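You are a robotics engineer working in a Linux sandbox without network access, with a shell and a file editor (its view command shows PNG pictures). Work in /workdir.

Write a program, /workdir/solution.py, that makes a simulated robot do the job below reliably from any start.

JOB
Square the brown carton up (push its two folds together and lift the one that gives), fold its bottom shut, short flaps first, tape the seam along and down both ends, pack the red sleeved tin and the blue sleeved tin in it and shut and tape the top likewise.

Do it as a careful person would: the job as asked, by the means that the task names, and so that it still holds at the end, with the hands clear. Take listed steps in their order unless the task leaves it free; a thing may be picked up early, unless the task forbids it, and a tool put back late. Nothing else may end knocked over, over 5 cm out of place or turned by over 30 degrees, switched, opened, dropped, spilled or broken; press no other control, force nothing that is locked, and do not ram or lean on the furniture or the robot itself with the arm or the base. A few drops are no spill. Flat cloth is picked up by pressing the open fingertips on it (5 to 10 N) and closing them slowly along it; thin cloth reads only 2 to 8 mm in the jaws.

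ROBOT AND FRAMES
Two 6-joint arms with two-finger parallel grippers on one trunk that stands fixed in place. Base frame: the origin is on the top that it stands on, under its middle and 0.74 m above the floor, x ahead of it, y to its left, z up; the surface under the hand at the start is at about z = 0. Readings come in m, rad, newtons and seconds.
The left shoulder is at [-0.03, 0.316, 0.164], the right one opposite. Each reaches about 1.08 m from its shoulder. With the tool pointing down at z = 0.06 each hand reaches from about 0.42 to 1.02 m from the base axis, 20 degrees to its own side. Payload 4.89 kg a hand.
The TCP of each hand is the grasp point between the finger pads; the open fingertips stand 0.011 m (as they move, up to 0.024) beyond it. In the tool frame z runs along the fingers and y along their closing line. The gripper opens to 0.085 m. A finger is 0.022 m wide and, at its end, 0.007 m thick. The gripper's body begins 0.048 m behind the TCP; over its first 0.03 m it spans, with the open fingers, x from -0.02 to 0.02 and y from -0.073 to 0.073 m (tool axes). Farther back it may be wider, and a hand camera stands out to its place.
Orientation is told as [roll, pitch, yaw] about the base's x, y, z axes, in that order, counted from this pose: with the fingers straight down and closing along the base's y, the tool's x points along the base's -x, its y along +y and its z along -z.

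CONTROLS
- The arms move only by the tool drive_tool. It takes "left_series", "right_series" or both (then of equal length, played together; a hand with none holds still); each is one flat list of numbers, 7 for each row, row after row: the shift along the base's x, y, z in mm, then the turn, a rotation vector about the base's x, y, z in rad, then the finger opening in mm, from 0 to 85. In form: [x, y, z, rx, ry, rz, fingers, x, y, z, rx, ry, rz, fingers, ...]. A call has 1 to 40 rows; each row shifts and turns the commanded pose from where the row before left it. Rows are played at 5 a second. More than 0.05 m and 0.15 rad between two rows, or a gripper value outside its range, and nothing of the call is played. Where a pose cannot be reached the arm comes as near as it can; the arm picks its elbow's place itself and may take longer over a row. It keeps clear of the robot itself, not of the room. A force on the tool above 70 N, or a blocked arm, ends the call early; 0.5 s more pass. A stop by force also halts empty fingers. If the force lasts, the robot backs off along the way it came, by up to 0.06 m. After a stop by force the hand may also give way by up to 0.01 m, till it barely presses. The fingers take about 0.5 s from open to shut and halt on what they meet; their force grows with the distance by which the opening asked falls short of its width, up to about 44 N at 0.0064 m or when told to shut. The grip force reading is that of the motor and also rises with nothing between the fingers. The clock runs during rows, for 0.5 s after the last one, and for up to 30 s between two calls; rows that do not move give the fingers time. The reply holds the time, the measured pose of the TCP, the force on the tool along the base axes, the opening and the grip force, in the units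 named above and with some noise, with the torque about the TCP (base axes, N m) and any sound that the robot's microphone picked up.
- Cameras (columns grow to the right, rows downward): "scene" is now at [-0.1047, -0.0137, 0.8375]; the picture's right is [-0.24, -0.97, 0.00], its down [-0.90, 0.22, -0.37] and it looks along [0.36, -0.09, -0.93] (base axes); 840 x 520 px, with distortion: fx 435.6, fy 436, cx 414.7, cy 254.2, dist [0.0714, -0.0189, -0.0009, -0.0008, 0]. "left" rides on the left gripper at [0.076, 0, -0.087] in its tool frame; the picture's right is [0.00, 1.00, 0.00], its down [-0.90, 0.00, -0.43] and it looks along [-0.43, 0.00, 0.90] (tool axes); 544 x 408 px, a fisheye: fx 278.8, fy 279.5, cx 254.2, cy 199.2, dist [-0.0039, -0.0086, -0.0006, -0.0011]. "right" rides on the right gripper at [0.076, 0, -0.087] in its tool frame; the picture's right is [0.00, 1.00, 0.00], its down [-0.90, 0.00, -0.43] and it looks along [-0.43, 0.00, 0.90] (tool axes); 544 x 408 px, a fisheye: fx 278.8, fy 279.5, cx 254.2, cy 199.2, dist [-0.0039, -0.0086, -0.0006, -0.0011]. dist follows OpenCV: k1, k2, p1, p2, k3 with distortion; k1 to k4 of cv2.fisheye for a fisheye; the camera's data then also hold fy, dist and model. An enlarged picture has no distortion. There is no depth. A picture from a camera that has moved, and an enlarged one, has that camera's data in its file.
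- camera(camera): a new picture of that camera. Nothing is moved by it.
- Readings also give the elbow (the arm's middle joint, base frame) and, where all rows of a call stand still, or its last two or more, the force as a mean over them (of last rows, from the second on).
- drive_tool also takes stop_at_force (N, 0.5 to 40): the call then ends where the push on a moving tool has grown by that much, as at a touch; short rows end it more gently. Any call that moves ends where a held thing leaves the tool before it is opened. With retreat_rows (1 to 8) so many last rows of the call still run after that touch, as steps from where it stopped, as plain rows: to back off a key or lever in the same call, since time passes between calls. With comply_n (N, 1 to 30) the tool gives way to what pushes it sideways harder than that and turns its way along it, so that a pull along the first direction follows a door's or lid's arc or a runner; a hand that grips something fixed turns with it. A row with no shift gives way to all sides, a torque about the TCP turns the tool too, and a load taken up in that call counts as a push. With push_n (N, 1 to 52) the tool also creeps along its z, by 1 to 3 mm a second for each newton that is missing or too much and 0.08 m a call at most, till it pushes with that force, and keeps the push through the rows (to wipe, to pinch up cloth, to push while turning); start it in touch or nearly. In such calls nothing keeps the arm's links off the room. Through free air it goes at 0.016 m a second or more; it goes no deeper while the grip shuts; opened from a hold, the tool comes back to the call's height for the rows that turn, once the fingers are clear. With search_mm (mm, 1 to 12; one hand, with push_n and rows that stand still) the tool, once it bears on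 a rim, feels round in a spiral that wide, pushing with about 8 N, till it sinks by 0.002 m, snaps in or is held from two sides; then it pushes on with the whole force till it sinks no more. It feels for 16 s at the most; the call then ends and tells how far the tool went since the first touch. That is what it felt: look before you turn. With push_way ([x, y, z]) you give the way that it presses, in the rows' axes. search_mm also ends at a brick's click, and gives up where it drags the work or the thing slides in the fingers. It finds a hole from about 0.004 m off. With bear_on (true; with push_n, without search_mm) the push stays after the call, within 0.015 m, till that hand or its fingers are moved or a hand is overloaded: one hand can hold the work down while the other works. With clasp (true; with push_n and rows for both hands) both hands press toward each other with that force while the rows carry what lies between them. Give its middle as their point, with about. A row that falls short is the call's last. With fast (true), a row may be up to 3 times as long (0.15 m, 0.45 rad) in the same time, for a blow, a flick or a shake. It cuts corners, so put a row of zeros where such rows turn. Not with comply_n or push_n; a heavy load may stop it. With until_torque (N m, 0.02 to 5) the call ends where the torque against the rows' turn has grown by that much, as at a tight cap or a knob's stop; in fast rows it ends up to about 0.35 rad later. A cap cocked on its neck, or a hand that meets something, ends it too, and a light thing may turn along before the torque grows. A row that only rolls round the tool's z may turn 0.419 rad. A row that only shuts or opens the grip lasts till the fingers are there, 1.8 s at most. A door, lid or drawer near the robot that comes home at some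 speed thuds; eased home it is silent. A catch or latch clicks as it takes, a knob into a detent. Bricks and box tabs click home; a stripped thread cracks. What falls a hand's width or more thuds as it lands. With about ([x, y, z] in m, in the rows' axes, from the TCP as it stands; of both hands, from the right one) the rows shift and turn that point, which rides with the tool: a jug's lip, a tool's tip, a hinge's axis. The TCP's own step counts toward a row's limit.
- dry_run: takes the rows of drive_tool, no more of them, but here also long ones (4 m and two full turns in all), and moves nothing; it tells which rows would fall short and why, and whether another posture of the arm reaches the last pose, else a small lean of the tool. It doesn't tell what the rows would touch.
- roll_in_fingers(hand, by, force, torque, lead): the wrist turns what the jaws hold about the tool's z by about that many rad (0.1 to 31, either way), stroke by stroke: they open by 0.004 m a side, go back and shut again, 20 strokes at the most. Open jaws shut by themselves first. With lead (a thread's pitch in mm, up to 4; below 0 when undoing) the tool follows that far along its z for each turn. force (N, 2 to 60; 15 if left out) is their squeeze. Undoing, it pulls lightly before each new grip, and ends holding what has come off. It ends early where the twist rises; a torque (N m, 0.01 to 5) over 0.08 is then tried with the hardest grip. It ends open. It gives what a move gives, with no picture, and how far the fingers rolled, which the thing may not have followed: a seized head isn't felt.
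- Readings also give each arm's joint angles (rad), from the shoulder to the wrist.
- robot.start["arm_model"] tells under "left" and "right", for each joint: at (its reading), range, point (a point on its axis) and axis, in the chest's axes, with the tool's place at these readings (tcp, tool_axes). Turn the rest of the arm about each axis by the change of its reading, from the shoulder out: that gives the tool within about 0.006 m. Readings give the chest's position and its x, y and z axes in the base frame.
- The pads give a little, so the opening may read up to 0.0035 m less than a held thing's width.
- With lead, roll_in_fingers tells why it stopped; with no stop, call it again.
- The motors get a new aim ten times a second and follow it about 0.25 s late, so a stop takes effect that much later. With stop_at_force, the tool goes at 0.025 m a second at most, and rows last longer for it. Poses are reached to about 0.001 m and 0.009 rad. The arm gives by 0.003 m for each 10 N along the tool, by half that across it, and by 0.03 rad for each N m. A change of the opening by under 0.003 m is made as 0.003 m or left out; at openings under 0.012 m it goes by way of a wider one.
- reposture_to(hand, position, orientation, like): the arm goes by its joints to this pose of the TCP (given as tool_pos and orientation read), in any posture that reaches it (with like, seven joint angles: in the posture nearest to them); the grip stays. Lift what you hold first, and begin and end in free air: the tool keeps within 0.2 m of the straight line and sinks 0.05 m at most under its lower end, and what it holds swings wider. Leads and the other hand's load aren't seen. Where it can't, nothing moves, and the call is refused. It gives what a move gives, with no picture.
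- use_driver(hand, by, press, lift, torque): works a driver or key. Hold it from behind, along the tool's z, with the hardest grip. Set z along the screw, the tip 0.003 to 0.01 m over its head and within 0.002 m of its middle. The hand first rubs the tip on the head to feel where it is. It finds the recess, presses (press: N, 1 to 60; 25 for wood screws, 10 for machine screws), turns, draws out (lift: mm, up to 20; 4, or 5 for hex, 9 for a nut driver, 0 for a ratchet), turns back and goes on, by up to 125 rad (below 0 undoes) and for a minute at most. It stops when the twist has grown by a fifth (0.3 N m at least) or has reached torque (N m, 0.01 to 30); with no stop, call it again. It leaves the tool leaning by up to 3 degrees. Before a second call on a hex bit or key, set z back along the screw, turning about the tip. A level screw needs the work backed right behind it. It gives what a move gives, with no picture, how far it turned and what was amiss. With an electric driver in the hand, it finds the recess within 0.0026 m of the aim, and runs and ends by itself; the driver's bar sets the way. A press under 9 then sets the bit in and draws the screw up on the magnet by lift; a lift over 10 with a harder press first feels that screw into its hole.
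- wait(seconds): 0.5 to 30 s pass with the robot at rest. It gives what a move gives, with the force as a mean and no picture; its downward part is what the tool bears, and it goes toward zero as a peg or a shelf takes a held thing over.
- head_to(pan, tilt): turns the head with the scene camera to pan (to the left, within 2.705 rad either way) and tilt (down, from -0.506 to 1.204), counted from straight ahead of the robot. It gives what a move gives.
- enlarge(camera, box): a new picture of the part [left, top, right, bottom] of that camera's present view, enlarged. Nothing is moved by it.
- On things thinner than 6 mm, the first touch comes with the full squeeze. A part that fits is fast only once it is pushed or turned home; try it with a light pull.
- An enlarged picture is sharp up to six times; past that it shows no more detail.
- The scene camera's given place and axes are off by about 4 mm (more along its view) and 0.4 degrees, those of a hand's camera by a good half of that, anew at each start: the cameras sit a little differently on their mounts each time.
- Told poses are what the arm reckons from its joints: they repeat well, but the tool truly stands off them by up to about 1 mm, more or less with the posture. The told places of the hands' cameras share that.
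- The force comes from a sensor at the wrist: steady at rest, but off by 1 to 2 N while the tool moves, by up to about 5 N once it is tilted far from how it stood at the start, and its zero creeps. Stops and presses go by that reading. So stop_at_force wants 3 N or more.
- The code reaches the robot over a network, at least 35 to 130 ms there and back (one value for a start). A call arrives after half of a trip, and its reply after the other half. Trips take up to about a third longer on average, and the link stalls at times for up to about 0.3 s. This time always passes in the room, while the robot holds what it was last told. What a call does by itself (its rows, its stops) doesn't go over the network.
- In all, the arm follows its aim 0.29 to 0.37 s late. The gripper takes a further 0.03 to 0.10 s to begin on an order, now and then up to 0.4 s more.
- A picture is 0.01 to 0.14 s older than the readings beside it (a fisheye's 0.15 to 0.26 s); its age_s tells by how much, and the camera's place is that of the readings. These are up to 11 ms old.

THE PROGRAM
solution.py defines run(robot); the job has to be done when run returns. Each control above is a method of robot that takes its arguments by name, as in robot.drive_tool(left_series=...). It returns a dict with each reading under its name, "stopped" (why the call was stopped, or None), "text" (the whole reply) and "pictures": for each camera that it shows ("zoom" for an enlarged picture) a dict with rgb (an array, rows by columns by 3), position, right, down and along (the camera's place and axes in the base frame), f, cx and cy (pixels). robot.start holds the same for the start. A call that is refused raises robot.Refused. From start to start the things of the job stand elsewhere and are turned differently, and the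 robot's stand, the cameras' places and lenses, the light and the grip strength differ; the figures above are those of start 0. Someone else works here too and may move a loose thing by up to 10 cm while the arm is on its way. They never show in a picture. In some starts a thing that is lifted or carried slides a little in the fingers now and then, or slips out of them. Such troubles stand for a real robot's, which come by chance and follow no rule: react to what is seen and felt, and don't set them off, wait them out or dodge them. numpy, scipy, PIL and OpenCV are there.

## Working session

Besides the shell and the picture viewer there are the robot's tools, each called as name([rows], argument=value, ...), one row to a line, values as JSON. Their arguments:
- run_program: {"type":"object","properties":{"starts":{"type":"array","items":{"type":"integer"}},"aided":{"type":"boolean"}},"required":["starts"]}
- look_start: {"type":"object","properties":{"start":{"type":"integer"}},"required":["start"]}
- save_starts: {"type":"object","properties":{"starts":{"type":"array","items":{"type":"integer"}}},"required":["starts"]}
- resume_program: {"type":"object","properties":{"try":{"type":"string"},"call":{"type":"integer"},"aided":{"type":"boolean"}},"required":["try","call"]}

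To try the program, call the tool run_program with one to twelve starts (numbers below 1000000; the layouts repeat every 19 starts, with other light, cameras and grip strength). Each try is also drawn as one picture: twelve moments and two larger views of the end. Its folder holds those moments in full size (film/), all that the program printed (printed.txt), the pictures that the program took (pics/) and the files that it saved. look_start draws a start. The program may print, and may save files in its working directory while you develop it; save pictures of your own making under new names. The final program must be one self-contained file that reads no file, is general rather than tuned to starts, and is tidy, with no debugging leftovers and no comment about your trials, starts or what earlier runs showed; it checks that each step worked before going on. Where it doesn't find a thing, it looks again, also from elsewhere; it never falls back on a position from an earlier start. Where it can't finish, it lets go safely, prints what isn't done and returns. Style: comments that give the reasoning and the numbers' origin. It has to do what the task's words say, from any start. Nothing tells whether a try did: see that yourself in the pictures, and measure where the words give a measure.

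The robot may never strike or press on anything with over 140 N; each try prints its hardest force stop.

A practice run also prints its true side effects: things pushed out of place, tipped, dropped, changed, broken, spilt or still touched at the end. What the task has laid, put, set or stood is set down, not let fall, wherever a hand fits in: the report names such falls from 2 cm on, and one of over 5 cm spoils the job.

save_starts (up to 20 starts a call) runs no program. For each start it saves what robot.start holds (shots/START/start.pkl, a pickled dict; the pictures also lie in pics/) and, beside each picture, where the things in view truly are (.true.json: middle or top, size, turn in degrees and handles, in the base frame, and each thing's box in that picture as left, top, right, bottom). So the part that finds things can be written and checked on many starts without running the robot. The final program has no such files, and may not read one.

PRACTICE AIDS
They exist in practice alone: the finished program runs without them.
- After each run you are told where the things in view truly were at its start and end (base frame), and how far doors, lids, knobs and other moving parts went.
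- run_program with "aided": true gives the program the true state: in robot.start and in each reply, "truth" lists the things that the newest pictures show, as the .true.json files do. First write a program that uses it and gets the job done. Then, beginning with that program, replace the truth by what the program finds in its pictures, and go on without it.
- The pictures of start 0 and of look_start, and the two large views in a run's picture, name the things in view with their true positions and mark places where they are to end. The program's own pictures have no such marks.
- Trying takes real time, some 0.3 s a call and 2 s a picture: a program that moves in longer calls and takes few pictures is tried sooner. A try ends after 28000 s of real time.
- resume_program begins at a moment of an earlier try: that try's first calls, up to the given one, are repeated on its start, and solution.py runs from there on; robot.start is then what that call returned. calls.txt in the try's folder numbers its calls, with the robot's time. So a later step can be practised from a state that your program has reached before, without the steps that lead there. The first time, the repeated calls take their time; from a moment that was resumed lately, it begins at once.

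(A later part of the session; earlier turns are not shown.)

```bash
cd /workdir; python - <<'EOF'
p='dev/kmock.py'; s=open(p).read()
s=s.replace("if what=='plan' and seed is not None: job.__dict__.update(pickle.load(open(cache,'rb')));","if what=='plan' and (seed is not None or os.environ.get('CACHE')): job.__dict__.update(pickle.load(open(cache,'rb'))); job.plan.give_work_to(job.right if k==2 else job.left);")
s=s.replace("import sys,time,","import os,sys,time,")
s=s.replace("    job=S.Job(rob); job.flaps_clear","    if os.environ.get('WHERE'): S.print=lambda m: print(rob.step,m[30:],[(f.name,f.lineno) for f in traceback.extract_tb(sys.exc_info()[2]) if f.filename=='SRC'][1:],flush=True) or (os.environ['WHERE']=='stop' and 'together' not in m and 1/0)\n    job=S.Job(rob); job.flaps_clear")
open(p,'w').write(s)
EOF
cat > /tmp/m2l.py <<'EOF'
__name__='x'; exec(open('/tmp/m2i.py').read())
site=pickle.load(open('/tmp/plan2.pkl','rb'))['folding_site']; print(P(site))
with plan.supposing(without=['carton',*S.TINS]):
  for box in S.upside_down(site),S.Box(site,(-1,)):
    print(room(lambda: plan.spreading(box))[0],info)
    with plan.supposing(box=box.walls()):
      for arm,outward in (L,Y),(R,-Y):
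        res=[]
        for along,lean,aside,cam in product((0,0.04,-0.04),(20,10,30,0,-10),(0,15,-15,30,-30,45),range(4)):
            rotation=S.turn(Y,aside)@S.leaning(outward,lean,(outward,-outward,X,-X)[cam])
            inside,out=(box.ground()@S.touching(outward*far+X*along+S.Z*(box.top()+0.05),rotation,0,outward) for far in (0.05,0.096))
            m=S.Move([S.raised(inside,0.06),inside,out,inside,S.raised(inside,0.06)]); res.append((round(1000*cell.rate(arm,[m],0,work='box')[0]),along,lean,aside,cam))
        print(arm.side,sorted(res)[::-1][:6], max(r for r in res if r[1]==0 and r[2]>0 and abs(r[3])<20 and r[4]<2))
EOF
export OMP_NUM_THREADS=1; python /tmp/m2l.py & CACHE=1 WHERE=stop python dev/kmock.py 2 | cut -c1-300 | uniq; wait
```

```text
[0.37, -0.48, 65.0]
-1 ['44/44/-']
left [(44, 0.04, 0, 45, 3), (44, 0.04, 0, 45, 2), (44, 0.04, 0, 45, 1), (44, 0.04, 0, 45, 0), (44, 0.04, -10, 45, 3), (44, 0.04, -10, 45, 2)] (-40, 0, 30, 0, 1)
right [(44, 0.04, 30, -15, 3), (44, 0.04, 30, -15, 2), (44, 0.04, 30, -15, 1), (44, 0.04, 30, -30, 2), (44, 0.04, 30, -30, 1), (44, 0.04, 20, 15, 3)] (44, 0, 30, 0, 1)
-1 ['44/44/-']
left [(44, 0.04, 30, 45, 3), (44, 0.04, 30, 45, 2), (44, 0.04, 30, 45, 1), (44, 0.04, 30, 45, 0), (44, 0.04, 20, 45, 3), (44, 0.04, 20, 45, 2)] (13, 0, 30, 0, 1)
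right [(44, 0.04, 20, 15, 1), (44, 0.04, 20, 0, 1), (44, 0.04, 20, -15, 1), (44, 0.04, 20, -30, 1), (44, 0.04, 10, 30, 1), (44, 0.04, 10, 15, 1)] (44, 0, 30, 0, 1)
fold the bottom's short flaps the arms have no room to work on the box together. [('spread_long_flaps', 1736), ('spreading', 1249), ('choose_pair', 523)]
tape the bottom no free way. [('tape', 1794), ('pick', 1466), ('begin', 637), ('travel', 628), ('way_to', 612), ('find_path', 235)]
2  FAIL tape the bottom: ZeroDivisionError('division by zero') [('accomplish', 1927), ('attempt', 1936)] sim 399 cpu 45 n17 {'spread_long_flaps': 6}  ['gunway23']  
```

```bash
cd /workdir; sed -n 185,256p src/a_geo.py; cat > /tmp/m2l.py <<'EOF'
__name__='x'; exec(open('/tmp/m2i.py').read())
site=pickle.load(open('/tmp/plan2.pkl','rb'))['folding_site']; print(P(site))
with plan.supposing(without=['carton',*S.TINS]):
  for box in S.upside_down(site),S.Box(site,(-1,)):
    with plan.supposing(box=box.walls()):
     for along in 0,0.03,0.06:
      ms=[]
      for arm,outward in (L,Y),(R,-Y):
        res=[]
        for lean,aside,cam in product((20,10,30,0),(0,15,-15,30,-30,45,-45),range(4)):
            rotation=S.turn(Y,aside)@S.leaning(outward,lean,(outward,-outward,X,-X)[cam])
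            inside,out=(box.ground()@S.touching(outward*far+X*along+S.Z*(box.top()+0.05),rotation,0,outward) for far in (0.05,0.096))
            m=S.Move([S.raised(inside,0.06),inside,out,inside,S.raised(inside,0.06)],(lean,aside,cam))
            if cell.rate(arm,[m],0,work='box',beside=S.NO_LOAD)[0]>0.005: res.append(m)
        ms.append(res)
      out=[(round(1000*min(a.room,b.room,r)),a.way,b.way) for a in ms[0] for b,r in zip(ms[1],S.room_between(np.array([m.balls for m in ms[1]]),a.balls))]
      print(along,sorted(out)[::-1][:3],max([o for o in out if o[1][2]<2 and o[2][2]<2 and abs(o[2][1])<20 and o[1][1]<40]))
EOF
cat > /tmp/m2m.py <<'EOF'
import os; os.environ.update(CACHE='1',WHERE='stop')
exec(open('/tmp/m2.py').read()); depth[0]=9
S.Job.long_flaps_are_clear=lambda j: True
kmock.go(2); job=kmock.go.job; cell=job.cell; plan=job.plan; L,R=cell.arms
print({n:P(p) for n,p in job.places.items()},P(job.box.frame),R.joints,L.joints)
pickle.dump((job.places,job.box.frame),open('/tmp/st2.pkl','wb'))
for t in S.reaching(job.places['gun'],plan.taping_grip): print(np.round(R.solve(t)[0],2),why(cell,R,t,0.05))
EOF
export OMP_NUM_THREADS=1; python /tmp/m2l.py & python /tmp/m2m.py > /tmp/o.txt; wait; cut -c1-300 /tmp/o.txt
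```

```text
def find_path(clearance, start, goal, spread, margin):
    """Corners of a path between two points of a configuration space, by two random trees.

    clearance maps points to the room that each part has there; `spread` is the scale of each
    coordinate. The path keeps `margin`, though less the longer the search takes, and less for a
    part near an end of the path where that part has less.
    """
    ends = clearance(np.array([start, goal]))

    def length(step):
        return norm(step / spread)

    def free_share(a, b, least=margin):
        points = np.linspace(a, b, int(length(b - a) / 0.05) + 2)
        ramp = np.minimum(*(room + 2 * least * length(points - end)[:, None] for room, end in zip(ends, (start, goal))))
        return np.cumprod((clearance(points) > np.minimum(least, ramp - 0.002)).all(1)).mean()

    def nearest(tree, point):
        return tree[length(np.array([branch[-1] for branch in tree]) - point).argmin()]

    def pruned(path):
        if len(path) < 3:
            return path
        far = next(k for k in range(len(path) - 1, 0, -1) if k == 1 or free_share(path[0], path[k]) == 1)
        return path[:1] + pruned(path[far:])

    def tightened(path):
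        """The path with its corners cut wherever that leaves twice the margin."""
        for _ in range(60):
            (first, last), shares = np.divmod(np.sort(chance.uniform(0, len(path) - 1, 2)), 1)
            a, b = (path[int(k)] + (path[int(k) + 1] - path[int(k)]) * share for k, share in zip((first, last), shares))
            if first < last and free_share(a, b, 2 * margin) == 1:
                path = path[:int(first) + 1] + [a, b] + path[int(last) + 1:]
        return pruned(path)

    if free_share(start, goal) == 1:
        return [start, goal]
    chance = np.random.default_rng(0)
    trees = [[start]], [[goal]]
    for count, least in enumerate(np.geomspace(margin, margin / 8, 5000)):
        grown, other = trees[count % 2], trees[1 - count % 2]
        point = start + (goal - start) * chance.random() + chance.normal(0, spread * chance.random())
        branch = nearest(grown, point)
        step = (point - branch[-1]) * min(1, 0.7 / length(point - branch[-1]))
        step *= 0.7 * free_share(branch[-1], branch[-1] + step, least)   # stopping well short of what is in the way
        if length(step) > 0.05:
            grown.append(branch + [branch[-1] + step])
            rest = nearest(other, grown[-1][-1])
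            if free_share(grown[-1][-1], rest[-1], least) == 1:
                return tightened(pruned((grown[-1] + rest[::-1])[::-1 if count % 2 else 1]))
    raise Trouble("no free way")


def roomiest_way(room_at, start, goal):
    """Poses from one place on the table to another, through a grid of 12 mm and 6 degrees; that finds narrow gaps too."""
    ends = np.array([table_place(start), table_place(goal)])
    grid = product(*[np.arange(low - 0.16, high + 0.17, 0.012) for low, high in np.sort(ends[:, :2], 0).T], range(0, 360, 6))
    places = np.vstack([ends, list(grid)])
    room = in_parts(lambda part: room_at(shifted(np.eye(4), part)), places, 1000)
    room[:2] = 1   # it may start and end in touch
    places, room = places[room > 0], room[room > 0]
    tree = KDTree(np.column_stack([places[:, :2], 0.115 * cos(places[:, 2]), 0.115 * sin(places[:, 2])]))   # a turn's step is as long as a shift's
    steps = tree.sparse_distance_matrix(tree, 0.022, output_type="coo_matrix")
    steps.data *= 1 + (0.03 / (room[steps.col] + 0.002)) ** 3
    towards, way = dijkstra(steps, indices=1, return_predecessors=True)[1], [0]
    if towards[0] < 0:
        raise Trouble("no free way")
    while way[-1] != 1:
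        way.append(towards[way[-1]])
    return [*shifted(np.eye(4), uniform_filter1d(np.unwrap(places[way], axis=0, period=360), 3, 0, mode="nearest")), goal]


[0.37, -0.48, 65.0]
0 [(35, (0, 45, 1), (20, -30, 1)), (35, (0, 45, 1), (20, -30, 0)), (34, (10, 45, 1), (30, 0, 3))] (17, (0, 30, 0), (20, -15, 0))
0.03 [(44, (10, 45, 1), (10, -30, 1)), (44, (10, 45, 1), (10, -30, 0)), (44, (0, 45, 1), (30, -30, 2))] (25, (20, 30, 1), (10, -15, 0))
0.06 [(44, (20, 45, 1), (10, -30, 1)), (44, (20, 45, 1), (10, -30, 0)), (44, (20, 45, 1), (0, -30, 0))] (29, (0, 30, 0), (30, -15, 0))
0 [(36, (10, 45, 1), (30, 0, 3)), (36, (10, 45, 1), (30, 0, 2)), (35, (0, 45, 1), (20, -30, 1))] (17, (0, 30, 0), (30, 0, 1))
0.03 [(42, (0, 45, 1), (20, -45, 1)), (41, (10, 45, 1), (30, -15, 1)), (38, (0, 45, 1), (30, -45, 1))] (22, (10, 30, 1), (30, -15, 1))
0.06 [(44, (10, 45, 1), (20, -30, 1)), (44, (10, 45, 1), (10, -30, 1)), (44, (10, 45, 1), (10, -30, 0))] (28, (0, 30, 0), (30, -15, 1))
tape the bottom no free way. [('tape', 1794), ('pick', 1466), ('begin', 637), ('travel', 628), ('way_to', 612), ('find_path', 235)]
2  FAIL tape the bottom: ZeroDivisionError('division by zero') [('accomplish', 1927), ('attempt', 1936)] sim 377 cpu 41 n11   ['gunway23']  
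{'blue tin': [0.146, -0.118, -135.0], 'red tin': [0.04, -0.19, 135.0], 'gun': [0.21, -0.7, -10.0]} [0.37, -0.48, -135.0] [ 0.1 -0.8  1.9  1.6  2.1 -0. ] [ 0.1 -0.8  1.9  1.6  2.1  0. ]
[-2.56 -0.34  2.58  1.63  1.08 -2.55] {}
[-2.39 -0.16  2.72  2.03  0.98 -2.38] {'own': 29, 'q': [-2.39, -0.16, 2.72, 2.03, 0.98, -2.38], 'gun': ('fingers', -15)}
[-2.39 -0.36  2.64  1.75  0.98 -2.38] {}
```

```bash
cd /workdir; cat > /tmp/m2n.py <<'EOF'
__name__='x'; exec(open('/tmp/m2i.py').read())
site=pickle.load(open('/tmp/plan2.pkl','rb')); res=site['reserved']['gun']; site=site['folding_site']
grip=plan.taping_grip; gun=job.places['gun']
for box in S.upside_down(plan.for_taping(site)),S.Box(plan.for_taping(site),(-1,)):
    print(np.round(R.solve(np.array(plan.taping_outline(box,grip)))[0],2)[[0,4,-1]])
box=S.upside_down(plan.for_taping(site))
with plan.supposing(without=['carton',*S.TINS],box=box.roofed()):
    pans=np.arange(-2.6,2.6,0.2); q=np.tile(S.FOLDED_BACK,(len(pans),1)); q[:,0]=pans
    print(dict(zip(np.round(pans,1).tolist(),np.round(1000*cell.room_at(R.body(q,0.05,S.NO_LOAD)[0][:,S.BALL_PART==1],['mounts']).min(1)).tolist())))
    spots=np.array([S.on_table(*p) for p in product(S.sweep(0.05,0.5,0.025),S.sweep(-1.1,0.0,0.025),range(0,360,15))])
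    fl=plan.floor_room(spots,S.GUN_BALLS,['gun']); spots,fl=spots[fl>0.008],fl[fl>0.008]
    q=R.solve(spots@grip)[0]; k=q[:,0]>-1.65; spots,fl,q=spots[k],fl[k],q[k]
    h=plan.handling(R,'gun',spots,grip); cl=S.clear_of(res,'gun',spots)
    k=h>0.008; print(k.sum())
    import collections; D=collections.defaultdict(list)
    for s,f,hh,c,qq in zip(spots[k],fl[k],h[k],cl[k],q[k]): D[round(P(s)[2])].append((round(1000*min(f,hh,0.03)),round(1000*min(c,0.02)),P(s)[:2],np.round(qq,1).tolist()))
    for y in sorted(D): print(y,len(D[y]),*sorted(D[y])[::-1][:2])
EOF
export OMP_NUM_THREADS=1; python /tmp/m2n.py
```

```text
[[-0.4   0.15  1.46  0.86  1.24  0.22]
 [-0.61  0.02  1.44  0.67  1.32 -0.  ]
 [-1.43  0.01  1.71  0.75  1.68 -0.86]]
[[-0.4   0.17  1.62  1.04  1.24  0.22]
 [-0.61  0.02  1.62  0.85  1.32 -0.  ]
 [-1.43  0.05  1.86  0.94  1.68 -0.86]]
{-2.6: 55.0, -2.4: 23.0, -2.2: -5.0, -2.0: -21.0, -1.8: -12.0, -1.6: 8.0, -1.4: 32.0, -1.2: 59.0, -1.0: 69.0, -0.8: 69.0, -0.6: 72.0, -0.4: 82.0, -0.2: 97.0, 0.0: 116.0, 0.2: 121.0, 0.4: 103.0, 0.6: 87.0, 0.8: 77.0, 1.0: 71.0, 1.2: 69.0, 1.4: 69.0, 1.6: 73.0, 1.8: 74.0, 2.0: 79.0, 2.2: 93.0, 2.4: 95.0}
1127
-165 88 (30, 20, [0.3, -1.1], [-1.1, 0.9, 1.3, 2.0, 2.3, 1.9]) (30, 20, [0.275, -1.075], [-1.1, 0.8, 1.4, 2.0, 2.3, 1.8])
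-150 75 (30, 20, [0.275, -0.875], [-0.9, 0.5, 2.1, 2.5, 2.3, 1.7]) (30, 20, [0.275, -0.9], [-1.0, 0.5, 2.1, 2.5, 2.3, 1.7])
-135 76 (30, 20, [0.325, -0.925], [-0.9, 0.5, 2.1, 2.7, 2.3, 1.4]) (30, 20, [0.325, -1.025], [-1.0, 0.6, 1.9, 2.8, 2.3, 1.2])
-120 67 (30, 20, [0.35, -0.975], [-1.0, 0.6, 2.1, 3.1, 2.2, 1.0]) (30, 20, [0.35, -1.0], [-1.0, 0.6, 2.0, 3.1, 2.2, 0.9])
-105 62 (30, 20, [0.4, -1.025], [-1.0, 0.7, 2.0, 3.3, 2.1, 0.6]) (30, 20, [0.4, -1.05], [-1.1, 0.7, 2.0, 3.2, 2.1, 0.6])
-90 49 (30, 20, [0.425, -1.05], [-1.1, 0.7, 2.0, 3.4, 1.9, 0.3]) (30, 20, [0.4, -1.05], [-1.2, 0.7, 2.1, 3.4, 1.9, 0.3])
-75 42 (30, 20, [0.45, -1.025], [-1.2, 0.7, 2.1, 3.5, 1.7, 0.1]) (30, 20, [0.45, -1.05], [-1.2, 0.7, 2.0, 3.5, 1.7, 0.1])
-60 29 (29, 20, [0.475, -1.0], [-1.2, 0.6, 2.1, 3.5, 1.4, -0.1]) (28, 20, [0.4, -0.975], [-1.4, 0.6, 2.3, 3.6, 1.3, -0.2])
-45 5 (15, 20, [0.425, -0.975], [-1.4, 0.6, 2.3, 3.5, 1.1, -0.5]) (11, 20, [0.5, -1.0], [-1.3, 0.7, 2.1, 3.4, 1.2, -0.4])
-30 3 (21, 20, [0.5, -1.1], [-1.4, 0.8, 1.7, 3.1, 1.0, -0.7]) (16, 20, [0.475, -1.1], [-1.4, 0.7, 1.8, 3.1, 1.0, -0.8])
-15 6 (16, 20, [0.5, -1.05], [-1.4, 0.7, 1.8, 2.8, 0.9, -1.0]) (16, 20, [0.5, -1.075], [-1.4, 0.8, 1.7, 2.8, 0.9, -1.1])
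0 8 (15, 20, [0.5, -1.025], [-1.5, 0.7, 1.7, 2.5, 0.8, -1.4]) (14, 20, [0.5, -1.05], [-1.5, 0.8, 1.6, 2.5, 0.8, -1.4])
15 12 (12, 20, [0.475, -1.05], [-1.5, 0.8, 1.4, 2.0, 0.8, -1.8]) (12, 20, [0.475, -1.075], [-1.5, 0.9, 1.3, 2.0, 0.8, -1.8])
30 6 (12, 20, [0.45, -1.025], [-1.5, 0.9, 1.3, 1.7, 0.9, -2.1]) (11, 20, [0.5, -1.05], [-1.4, 0.9, 1.1, 1.7, 0.9, -2.1])
60 8 (15, 20, [0.35, -0.875], [-1.5, 0.7, 1.5, 1.5, 1.2, -2.7]) (15, 20, [0.35, -0.9], [-1.5, 0.8, 1.4, 1.5, 1.2, -2.7])
75 25 (23, 20, [0.35, -0.85], [-1.4, 0.7, 1.4, 1.4, 1.3, -2.8]) (21, 20, [0.325, -0.85], [-1.4, 0.7, 1.4, 1.4, 1.3, -2.9])
90 13 (19, 20, [0.4, -0.825], [-1.2, 0.8, 1.3, 1.3, 1.3, -2.9]) (19, 20, [0.375, -0.85], [-1.3, 0.8, 1.2, 1.3, 1.4, -2.9])
105 19 (13, 20, [0.125, -0.7], [-1.6, 0.4, 2.0, 1.6, 1.7, 3.0]) (13, 20, [0.125, -0.725], [-1.6, 0.4, 1.9, 1.6, 1.7, 3.0])
120 64 (28, 20, [0.15, -0.7], [-1.4, 0.4, 2.0, 1.6, 1.8, 2.9]) (26, 20, [0.125, -0.7], [-1.4, 0.4, 2.0, 1.7, 1.8, 2.8])
135 107 (30, 20, [0.25, -0.75], [-1.1, 0.5, 1.7, 1.5, 1.8, 2.9]) (30, 20, [0.225, -0.7], [-1.1, 0.4, 1.9, 1.6, 1.8, 2.9])
150 125 (30, 20, [0.25, -0.675], [-1.0, 0.4, 2.0, 1.7, 1.9, 2.8]) (30, 20, [0.25, -0.7], [-1.0, 0.4, 1.9, 1.7, 1.9, 2.8])
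165 130 (30, 20, [0.3, -0.95], [-1.1, 0.8, 1.3, 1.5, 2.1, 2.5]) (30, 20, [0.3, -0.975], [-1.1, 0.8, 1.2, 1.5, 2.1, 2.5])
180 108 (30, 20, [0.3, -1.025], [-1.1, 0.8, 1.3, 1.7, 2.2, 2.2]) (30, 20, [0.3, -1.05], [-1.1, 0.9, 1.2, 1.7, 2.2, 2.2])
```

```bash
cd /workdir; cat > /tmp/e087.py <<'EOF'
exec(open('/tmp/ed1.py').read())
f='e_job.py'
sub(f,'np.arange(100, 320, 10) + self.reverse)','range(100, 320, 10))')
sub(f,'''        self.area, self.reverse, self.swivel = (0 * Z, 0, 0) if arm is self.left else (np.array([0.08, SHOULDER[1], 0]), 180, 20)
''','''        self.area, self.reverse, self.swivel = 0 * Z, 0, 0
        if arm is self.right:
            self.area, self.reverse, self.swivel = np.array([0.08, SHOULDER[1], 0]), 180, 20
            arm.lowest_joints[0] = -1.8   # its shoulder cannot swing past a box that stands there
''')
sub(f,'''            for lean, aside, camera in product((20, 10, 30), (0, 15, -15), (outward, -outward)):
''','''            for lean, aside, camera in product((20, 10, 30), asides, (outward, -outward)):
''')
sub(f,'''        """Both hands' moves that bend a long flap outward each, from inside."""
''','''        """Both hands' moves that bend a long flap outward each, from inside."""
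        asides = (0, 15, -15) if self.worker is self.left else (0, -30, 45)   # there the left hand has to keep off the right arm

''')
f='b_arm.py'
sub(f,'np.minimum(joints - JOINT_LOW, JOINT_HIGH - joints)','np.minimum(joints - self.lowest_joints, JOINT_HIGH - joints)')
sub(f,'''        self.aim = None ''','''        self.lowest_joints = JOINT_LOW.copy()
        self.aim = None ''')
EOF
python /tmp/e087.py; export OMP_NUM_THREADS=1; time CACHE=1 WHERE=stop python dev/kmock.py 2 | cut -c1-400 | uniq
```

```text
2  OK sim 1075 cpu 64 n25 {'steer': 4}  ['gunway23', 'gunway22'] {'the box over': 6, 's long flaps': 6} [("fold the bottom's short flaps", ['begin', 'travel'], (-0.002, 'w3-Ofingers', 'left'))]
real	1m5.025s
user	1m4.447s
sys	0m0.568s
```

```bash
cd /workdir; cat > /tmp/e088.py <<'EOF'
exec(open('/tmp/ed1.py').read())
f='e_job.py'
sub(f,'''                return [fixed, giving, *self.rolling_site(lying_box(ends[k]), folding_site)[1]]
''','''                return [fixed, giving, *(self.rolling_site(lying_box(ends[k]), folding_site)[1] if self.worker is self.left else ())]
''')
sub(f,'''            self.rolling_site = plan.rolling_site(lying_box(self.squaring_site @ pose(X * slide)), self.folding_site)[0]
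''','''            self.rolling_site, standing = plan.rolling_site(lying_box(self.squaring_site @ pose(X * slide)), self.folding_site)
''')
sub(f,'swept(*taping[:-1], *turning, *squaring, fetching)','swept(*taping[:-1], *turning, *squaring[:2], *standing, fetching)')
sub(f,'product((-0.02, -0.035), (-0.06, -0.08, -0.04), (-5, -10))','product((-0.02, -0.035), (-0.06, -0.08, -0.04), (-5, -10, 0))')
EOF
python /tmp/e088.py; export OMP_NUM_THREADS=1; time WHERE=stop python dev/kmock.py 2 | cut -c1-400 | uniq; python dev/build.py dev
```

```text
2  OK sim 1076 cpu 78 n25 {'steer': 4}  W[0.37,-0.48,65.0] S[0.36,-0.51,-96.0,-0.61] T[0.39,-0.42,5.0]+1 33s ['gunway23', 'gunway22'] {'it bottom up': 4, 'the box over': 6, 's long flaps': 6} [("fold the bottom's short flaps", ['begin', 'travel'], (-0.002, 'w3-Ofingers', 'left'))]
real	1m18.838s
user	1m18.002s
sys	0m0.795s
```

run_program(starts=[2,21], aided=true)

```text
start 2: the program ran to its end; ended at 1031 s after 325 calls; force stops 0; side effects: none; picture: runs/082_start2/film.png
truly, at the start (base frame, m): red sleeved tin middle [0.213, -0.409, 0.021], turned -15.0 degrees; brown carton inside top [0.135, -0.673, 0.079], turned -44.0 degrees; blue sleeved tin middle [0.483, -0.457, 0.021], turned -83.0 degrees; leaflet middle [0.597, 0.05, 0.133], turned -90.0 degrees; red tape gun middle [0.268, -0.961, 0.029], turned 17.0 degrees; brown carton back bottom flap middle [0.212, -0.809, 0.011], turned to 0.0 degrees (shut 90.0, open 0.0); flat strap middle [0.466, 0.05, 0.015], turned -90.0 degrees; brown carton back wall middle [0.274, -0.745, 0.011], turned to 178.0 degrees (shut 90.0, open 0.0); flat strap middle [0.418, 0.05, 0.015], turned -90.0 degrees; brown carton front bottom flap middle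 [0.104, -0.704, 0.002], turned to 0.0 degrees (shut 90.0, open 0.0); brown carton left bottom flap middle [0.089, -0.684, 0.008], turned to 0.0 degrees (shut 90.0, open 0.0); brown carton right top flap middle [0.351, -0.702, 0.004], turned to -0.0 degrees (shut 90.0, open 0.0); brown carton back top flap middle [0.336, -0.682, 0.011], turned to 0.0 degrees (shut 90.0, open 0.0); round pie tin middle [0.62, -0.27, 0.023], turned -90.0 degrees; end handle middle [0.425, -0.218, 0.009], turned -90.0 degrees; brown carton left wall middle [0.148, -0.623, 0.008], turned to 2.0 degrees (shut 90.0, open 0.0)
truly, at the end (base frame, m): brown carton middle [0.311, -0.428, 0.127], turned -125.0 degrees; red sleeved tin middle [0.039, -0.131, 0.021], turned -45.0 degrees; brown carton inside top [0.374, -0.471, 0.171], turned -125.0 degrees; blue sleeved tin middle [0.148, -0.131, 0.021], turned 137.0 degrees; brown carton front bottom flap middle [0.31, -0.427, 0.215], turned to -1.4 degrees (shut 90.0, open 0.0); brown carton left bottom flap middle [0.409, -0.419, 0.186], turned to 70.7 degrees (shut 90.0, open 0.0); brown carton back bottom flap middle [0.435, -0.521, 0.215], turned to -2.4 degrees (shut 90.0, open 0.0); brown carton right bottom flap middle [0.336, -0.529, 0.186], turned to 70.4 degrees (shut 90.0, open 0.0); brown carton left wall middle [0.431, -0.39, 0.127], turned to 87.5 degrees (shut 90.0, open 0.0); brown carton right wall middle [0.314, -0.558, 0.127], turned to 87.5 degrees (shut 90.0, open 0.0); brown carton back wall middle [0.434, -0.52, 0.127], turned to 92.5 degrees (shut 90.0, open 0.0)
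truly, parts that move: brown carton back bottom flap turns from 90 (shut) to 0 (open) degrees: 0 at the start, -2.4 to 0 on the way, -2.4 at the end; brown carton back wall turns from 90 (shut) to 0 (open) degrees: 178 at the start, 45 to 178 on the way, 92.5 at the end; brown carton front bottom flap turns from 90 (shut) to 0 (open) degrees: 0 at the start, -1.7 to 0.4 on the way, -1.4 at the end; brown carton left bottom flap turns from 90 (shut) to 0 (open) degrees: 0 at the start, -1.5 to 118.4 on the way, 70.7 at the end; brown carton right top flap turns from 90 (shut) to 0 (open) degrees: -0 at the start, -0 to -0 on the way, 0 at the end; brown carton back top flap turns from 90 (shut) to 0 (open) degrees: 0 at the start, 0 to 1.5 on the way, 0.7 at the end; brown carton left wall turns from 90 (shut) to 0 (open) degrees: 2 at the start, 2 to 135 on the way, 87.5 at the end; brown carton front top flap turns from 90 (shut) to 0 (open) degrees: 0 at the start, 0 to 0.9 on the way, 0.8 at the end
Letting go and looking again: the carton is not where it was.
Letting go and looking again: a move was stopped (stopped in row 5 (right hand): the force on the tool changed by as much as was asked; the commanded pose now lies on the row's line, as far along as the tool got).
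Letting go and looking again: a move was stopped (stopped in row 8 (left hand): the force on the tool changed by as much as was asked; the commanded pose now lies on the row's line, as far along as the tool got).
Letting go and looking again: a move was stopped (stopped in row 8 (left hand): the force on the tool changed by as much as was asked; the commanded pose now lies on the row's line, as far along as the tool got).
Letting go and looking again: a move was stopped (stopped in row 8 (left hand): the force on the tool changed by as much as was asked; the commanded pose now lies on the row's line, as far along as the tool got).
Letting go and looking again: a move was stopped (stopped in row 8 (left hand): the force on the tool changed by as much as was asked; the commanded pose now lies on the row's line, as far along as the tool got).
Letting go and looking again: a move was stopped (stopped in row 8 (left hand): the force on the tool changed by as much as was asked; the commanded pose now lies on the row's line, as far along as the tool got).
Letting go and looking again: a move was stopped (stopped in row 8 (left hand): the force on the tool changed by as much as was asked; the commanded pose now lies on the row's line, as far along as the tool got).
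GAVE UP in 4 fold the bottom's short flaps : it did not work in 6 tries [('accomplish', 2481)]
steps 2@9 3@89 4@115 real 1005

start 21: the program ran to its end; ended at 23 s after 3 calls; force stops 0; side effects: none; picture: runs/082_start21/film.png
truly, at the start (base frame, m): red sleeved tin middle [0.213, -0.409, 0.021], turned -15.0 degrees; brown carton inside top [0.135, -0.673, 0.079], turned -44.0 degrees; blue sleeved tin middle [0.483, -0.457, 0.021], turned -83.0 degrees; leaflet middle [0.597, 0.05, 0.133], turned -90.0 degrees; flat strap middle [0.466, 0.05, 0.015], turned -90.0 degrees; brown carton back bottom flap middle [0.212, -0.809, 0.011], turned to 0.0 degrees (shut 90.0, open 0.0); flat strap middle [0.418, 0.05, 0.015], turned -90.0 degrees; brown carton front bottom flap middle [0.104, -0.704, 0.002], turned to 0.0 degrees (shut 90.0, open 0.0); brown carton left bottom flap middle [0.089, -0.684, 0.008], turned to 0.0 degrees (shut 90.0, open 0.0); brown carton back wall middle [0.274, -0.745, 0.011], turned to 178.0 degrees (shut 90.0, open 0.0); brown carton left wall middle [0.148, -0.623, 0.008], turned to 2.0 degrees (shut 90.0, open 0.0); red tape gun middle [0.268, -0.961, 0.029], turned 17.0 degrees; end handle middle [0.425, -0.218, 0.009], turned -90.0 degrees; tack pin middle [0.324, -0.205, 0.025], turned -90.0 degrees; brown carton back top flap middle [0.336, -0.682, 0.011], turned to 0.0 degrees (shut 90.0, open 0.0); brown carton front top flap middle [0.228, -0.577, 0.002], turned to 0.0 degrees (shut 90.0, open 0.0)
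truly, at the end (base frame, m): red sleeved tin middle [0.213, -0.409, 0.021], turned -15.0 degrees; brown carton inside top [0.135, -0.673, 0.079], turned -44.0 degrees; blue sleeved tin middle [0.483, -0.457, 0.021], turned -83.0 degrees; brown carton back bottom flap middle [0.212, -0.809, 0.011], turned to 0.0 degrees (shut 90.0, open 0.0); brown carton left bottom flap middle [0.089, -0.684, 0.008], turned to 0.0 degrees (shut 90.0, open 0.0); brown carton front bottom flap middle [0.104, -0.704, 0.002], turned to 0.0 degrees (shut 90.0, open 0.0); brown carton back wall middle [0.274, -0.745, 0.011], turned to 178.0 degrees (shut 90.0, open 0.0); brown carton left wall middle [0.148, -0.623, 0.008], turned to 2.0 degrees (shut 90.0, open 0.0); red tape gun middle [0.268, -0.961, 0.029], turned 17.0 degrees
truly, parts that move: brown carton back bottom flap turns from 90 (shut) to 0 (open) degrees: 0 at the start, 0 to 0 on the way, 0 at the end; brown carton front bottom flap turns from 90 (shut) to 0 (open) degrees: 0 at the start, 0 to 0 on the way, 0 at the end; brown carton left bottom flap turns from 90 (shut) to 0 (open) degrees: 0 at the start, 0 to 0 on the way, 0 at the end; brown carton back wall turns from 90 (shut) to 0 (open) degrees: 178 at the start, 178 to 178 on the way, 178 at the end; brown carton left wall turns from 90 (shut) to 0 (open) degrees: 2 at the start, 2 to 2 on the way, 2 at the end; brown carton back top flap turns from 90 (shut) to 0 (open) degrees: 0 at the start, 0 to 0 on the way, 0 at the end; brown carton front top flap turns from 90 (shut) to 0 (open) degrees: 0 at the start, 0 to 0 on the way, 0 at the end
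GAVE UP in 0 survey : no free way [('survey', 2124), ('survey', 1286), ('calibrate', 1227), ('clear_view', 1206), ('fold_back', 649), ('way_to', 613), ('find_path', 235)]
steps 0@0 real 31
```

```bash
cd /workdir; grep -E '^(STEP|  )' runs/082_start2/log.txt | grep -vE 'roller|  find (gun|red|blue|carton)|rooms' | cut -c1-220 | head -90; cat runs/082_start21/log.txt | cut -c1-250; grep -n "^class Eyes" src/d_see.py
```

```text
STEP 0 survey real 0
STEP 1 plan real 39
  !!TROUBLE ('no room to tape the box',) choose_sites:2132 folding_site:1595 best:1515
  sites W (370 -480 65.0) T (386 -420 5.0) 1 S (355 -526 -100.0) (329 -625 -105.0)
STEP 2 square the carton real 70
  again red tin (213 -406 74.8) 0.46 was (213 -408 75.0) true (213 -409 75.0)
  carton (165 -639 -44.3) true (166 -641 -44.0)
  again carton (166 -639 -44.2) 0.42 was (165 -639 -44.3) true (166 -641 -44.0)
  again carton (330 -529 -83.0) 0.56 was (355 -526 -100.0) true (332 -530 -83.0)
  carton (330 -529 -83.0) true (332 -530 -83.0)
  again carton (330 -529 -83.4) 0.33 was (330 -529 -83.0) true (332 -530 -83.0)
  again gun (269 -957 13.7) 0.49 was (270 -954 13.7) true -
  again carton (360 -529 -98.8) 0.60 was (355 -526 -100.0) true (359 -531 -98.0)
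  carton (358 -529 -98.4) true (359 -531 -98.0)
  again carton (334 -449 89.6) 0.47 was (358 -529 -98.4) true (359 -531 -98.0)
  !!TROUBLE ('the carton is not where it was',) square:2217 check_in_place:1999 check:1305
  again carton (334 -448 89.5) 0.47 was (334 -449 89.6) true (359 -531 -98.0)
  again gun (268 -958 14.6) 0.49 was (269 -957 13.7) true -
  again carton (360 -529 -98.8) 0.60 was (334 -449 89.6) true (359 -531 -98.0)
  carton (358 -529 -98.3) true (359 -531 -98.0)
  find_box (352 -566 -99.1) up0 [0, 0, 0, 0] a90 err(-4 1 0.9) 0.67
  again gun (272 -957 20.2) 0.50 was (268 -958 14.6) true -
  find_box (352 -566 -99.1) up0 [0, 0, 0, 0] a90 err(-4 1 0.9) 0.67
  BOX (355 -565 -98.9) up0 [0, 0, 0, 0] a89 err(-1 2 1.1) bb=-0 bt=-0 bw=90 lb=0 lw=90
STEP 3 stand it bottom up real 323
  find_box (354 -566 -100.9) up0 [0, 0, 0, 0] a89 err(-2 1 -0.9) 0.45
  again gun (271 -957 16.5) 0.50 was (272 -957 20.2) true -
  find_box (328 -622 -104.6) up0 [0, 0, 0, 0] a89 err(-3 1 1.4) 0.67
  BOX (329 -622 -105.6) up0 [0, 0, 0, 0] a89 err(-2 1 0.4) bb=-0 bw=92 lb=0
  find_box (328 -621 -104.6) up0 [0, 0, 0, 0] a89 err(-3 2 1.4) 0.49
  again gun (271 -957 16.8) 0.50 was (271 -957 16.5) true -
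  find_box (352 -554 -104.8) up-1 [0, 0, 0, 0] a89 err(2 -7 -0.8) 0.63
  BOX (350 -546 -102.6) up-1 [0, 0, 0, -3] a89 err(0 1 1.4) bb=-0 bw=95 fb=0 lb=0 lw=85 rb=-0
STEP 4 fold the bottom's short flaps real 401
  find_box (350 -553 -109.0) up-1 [0, 0, 0, -3] a89 err(-0 -6 -5.0) 0.52
  find_box (372 -486 -122.4) up-1 [0, 0, 0, -3] a89 err(1 -7 -7.4) 0.62
  BOX (379 -502 -127.0) up-1 [0, 0, 0, 12] a89 err(8 -23 -12.0) bb=-0 bw=104 fb=-0 lb=0 lw=76 rb=-0 rw=76
  find_box (367 -491 -126.6) up-1 [0, 0, 0, 12] a89 err(-4 -12 -11.6) 0.67
  !!TROUBLE ("a move was stopped (stopped in row 5 (right hand): the force on the tool changed by as much as was asked; the commanded pose now lies on the row's line, as far along as the tool got)",) steer:2189 pinch:219
  find_box (369 -493 -127.1) up-1 [0, 0, 0, 12] a89 err(-2 -14 -12.1) 0.62
  again gun (271 -957 16.4) 0.50 was (271 -957 15.8) true -
  find_box (374 -497 -126.2) up-1 [0, 0, 0, 12] a89 err(3 -18 -11.2) 0.66
  BOX (379 -502 -127.0) up-1 [0, 3, -3, 12] a89 err(8 -23 -12.0) bb=-0 bw=104 fb=0 lb=0 lw=76 rb=-0 rw=76
  find_box (372 -496 -127.3) up-1 [0, 3, -3, 12] a89 err(1 -17 -12.3) 0.64
  find_box (376 -497 -124.5) up-1 [0, 3, -3, 12] a89 err(4 -15 -9.5) 0.66
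  BOX (377 -498 -124.5) up-1 [0, 3, -3, 6] a89 err(5 -16 -9.5) bb=-0 bw=101 fb=-1 lb=0 lw=79 rb=-0 rw=79
  find_box (377 -498 -125.4) up-1 [0, 3, -3, 6] a89 err(5 -16 -10.4) 0.64
  again gun (271 -958 18.3) 0.50 was (271 -957 15.9) true -
  find_box (375 -492 -123.1) up-1 [0, 3, -3, 6] a89 err(1 -10 -8.1) 0.67
  BOX (379 -498 -124.1) up-1 [0, 0, -3, 6] a89 err(5 -16 -9.1) bb=-0 bw=100 fb=-1 lb=0 lw=80 rb=-0 rw=80
  find_box (377 -496 -124.5) up-1 [0, 0, -3, 6] a89 err(3 -14 -9.5) 0.64
  find_box (375 -493 -123.0) up-1 [0, 0, -3, 6] a89 err(1 -10 -8.0) 0.68
  BOX (378 -497 -123.1) up-1 [0, 0, -3, 6] a89 err(4 -14 -8.1) bb=-0 bw=99 fb=-1 lb=0 lw=81 rb=-0 rw=81
  find_box (379 -498 -124.1) up-1 [0, 0, -3, 6] a89 err(5 -15 -9.1) 0.65
  find_box (373 -493 -123.4) up-1 [0, 0, -3, 6] a89 err(2 -12 -8.4) 0.69
  BOX (377 -497 -122.6) up-1 [0, 0, -3, 12] a89 err(6 -16 -7.6) bb=-0 bw=99 fb=-1 lb=0 lw=81 rb=-0 rw=81
  find_box (355 -481 -123.5) up-1 [0, 0, -3, 12] a89 err(-16 -0 -8.5) 0.45
  !!TROUBLE ("a move was stopped (stopped in row 8 (left hand): the force on the tool changed by as much as was asked; the commanded pose now lies on the row's line, as far along as the tool got)",) spread_long_flaps:229
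  find_box (361 -479 -122.6) up-1 [0, 0, -3, 12] a89 err(-9 -0 -6.6) 0.47
  again gun (270 -953 12.3) 0.51 was (269 -958 14.4) true -
  find_box (371 -486 -122.1) up-1 [0, 0, -3, 12] a89 err(1 -7 -6.1) 0.67
  BOX (374 -490 -123.0) up-1 [0, 0, -3, 9] a89 err(4 -11 -7.0) bb=-0 bw=99 fb=-1 lb=-0 lw=81 rb=-0 rw=81
  find_box (356 -477 -122.8) up-1 [0, 0, -3, 9] a89 err(-14 2 -6.8) 0.47
  !!TROUBLE ("a move was stopped (stopped in row 8 (left hand): the force on the tool changed by as much as was asked; the commanded pose now lies on the row's line, as far along as the tool got)",) spread_long_flaps:229
  find_box (353 -473 -122.6) up-1 [0, 0, -3, 9] a89 err(-17 5 -6.6) 0.45
  again gun (270 -956 15.8) 0.51 was (270 -953 12.3) true -
  find_box (373 -491 -125.2) up-1 [0, 0, -3, 9] a89 err(3 -13 -9.2) 0.67
  BOX (374 -489 -122.7) up-1 [0, 0, -3, 9] a89 err(4 -11 -6.7) bb=-0 bw=99 fb=-1 lb=-1 lw=81 rb=-0 rw=81
  find_box (352 -473 -122.8) up-1 [0, 0, -3, 9] a89 err(-18 5 -6.8) 0.46
  !!TROUBLE ("a move was stopped (stopped in row 8 (left hand): the force on the tool changed by as much as was asked; the commanded pose now lies on the row's line, as far along as the tool got)",) spread_long_flaps:229
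  find_box (361 -474 -122.4) up-1 [0, 0, -3, 9] a89 err(-9 1 -5.4) 0.42
  again gun (270 -957 14.4) 0.50 was (270 -956 15.8) true -
  find_box (371 -488 -127.1) up-1 [0, 0, -3, 9] a89 err(1 -13 -10.1) 0.67
  BOX (371 -484 -123.9) up-1 [0, 0, -3, 6] a89 err(1 -9 -6.9) bb=-0 bw=99 fb=-1 lb=-1 lw=81 rb=-0 rw=81
  find_box (340 -474 -132.7) up-1 [0, 0, -3, 6] a89 err(-30 1 -15.7) 0.42
  !!TROUBLE ("a move was stopped (stopped in row 8 (left hand): the force on the tool changed by as much as was asked; the commanded pose now lies on the row's line, as far along as the tool got)",) spread_long_flaps:229
  find_box (363 -473 -122.1) up-1 [0, 0, -3, 6] a89 err(-7 1 -4.1) 0.43
  find_box (369 -484 -126.6) up-1 [0, 0, -3, 6] a89 err(-1 -10 -8.6) 0.68
  BOX (369 -482 -124.8) up-1 [3, 0, 3, 6] a89 err(-1 -8 -6.8) bb=-0 bw=99 fb=-1 lb=-1 lw=81 rb=-0 rw=81
  find_box (351 -473 -127.2) up-1 [3, 0, 3, 6] a89 err(-19 1 -9.2) 0.42
  !!TROUBLE ("a move was stopped (stopped in row 8 (left hand): the force on the tool changed by as much as was asked; the commanded pose now lies on the row's line, as far along as the tool got)",) spread_long_flaps:229
  find_box (356 -470 -124.8) up-1 [3, 0, 3, 6] a89 err(-15 3 -6.8) 0.40
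  find_box (367 -482 -127.2) up-1 [3, 0, 3, 6] a89 err(-4 -9 -9.2) 0.70
  BOX (370 -481 -125.1) up-1 [3, 0, 3, 6] a89 err(-1 -8 -7.1) bb=-0 bw=99 fb=-1 lb=-1 lw=81 rb=-0 rw=81
  find_box (359 -471 -123.8) up-1 [3, 0, 3, 6] a89 err(-12 2 -5.8) 0.42
  !!TROUBLE ("a move was stopped (stopped in row 8 (left hand): the force on the tool changed by as much as was asked; the commanded pose now lies on the row's line, as far along as the tool got)",) spread_long_flaps:229
  find_box (349 -468 -128.8) up-1 [3, 0, 3, 6] a89 err(-21 2 -9.8) 0.41
  find_box (367 -479 -128.2) up-1 [3, 0, 3, 6] a89 err(-3 -9 -9.2) 0.71
  BOX (368 -478 -126.8) up-1 [0, 0, 3, 6] a89 err(-2 -8 -7.8) bb=-0 bw=99 fb=-1 lb=-1 lw=81 rb=-0 rw=81
  find_box (378 -490 -128.3) up-1 [0, 0, 3, 6] a89 err(8 -20 -9.3) 0.45
STEP 0 survey real 0
1 survey:2124/survey:1283 t=2 |l p[474,-20,420] F[0.1,-0.3,-0.1] M[0.06,0.02,-0.01] w85.1 |r p[142,-788,420] F[0.2,0.4,-0.1] M[-0.06,0.03,0.0] w85.1
2 clear_view:1206/fold_back:651 t=5 |l p[290,385,502] F[0.7,0.0,0.1] M[0.0,0.09,0.06] w85.1
  !!TROUBLE ('no free way',) survey:2124 survey:1286 calibrate:1227 clear_view:1206 fold_back:649 way_to:613 find_path:235
3  t=5 camera scene
401:class Eyes:
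```

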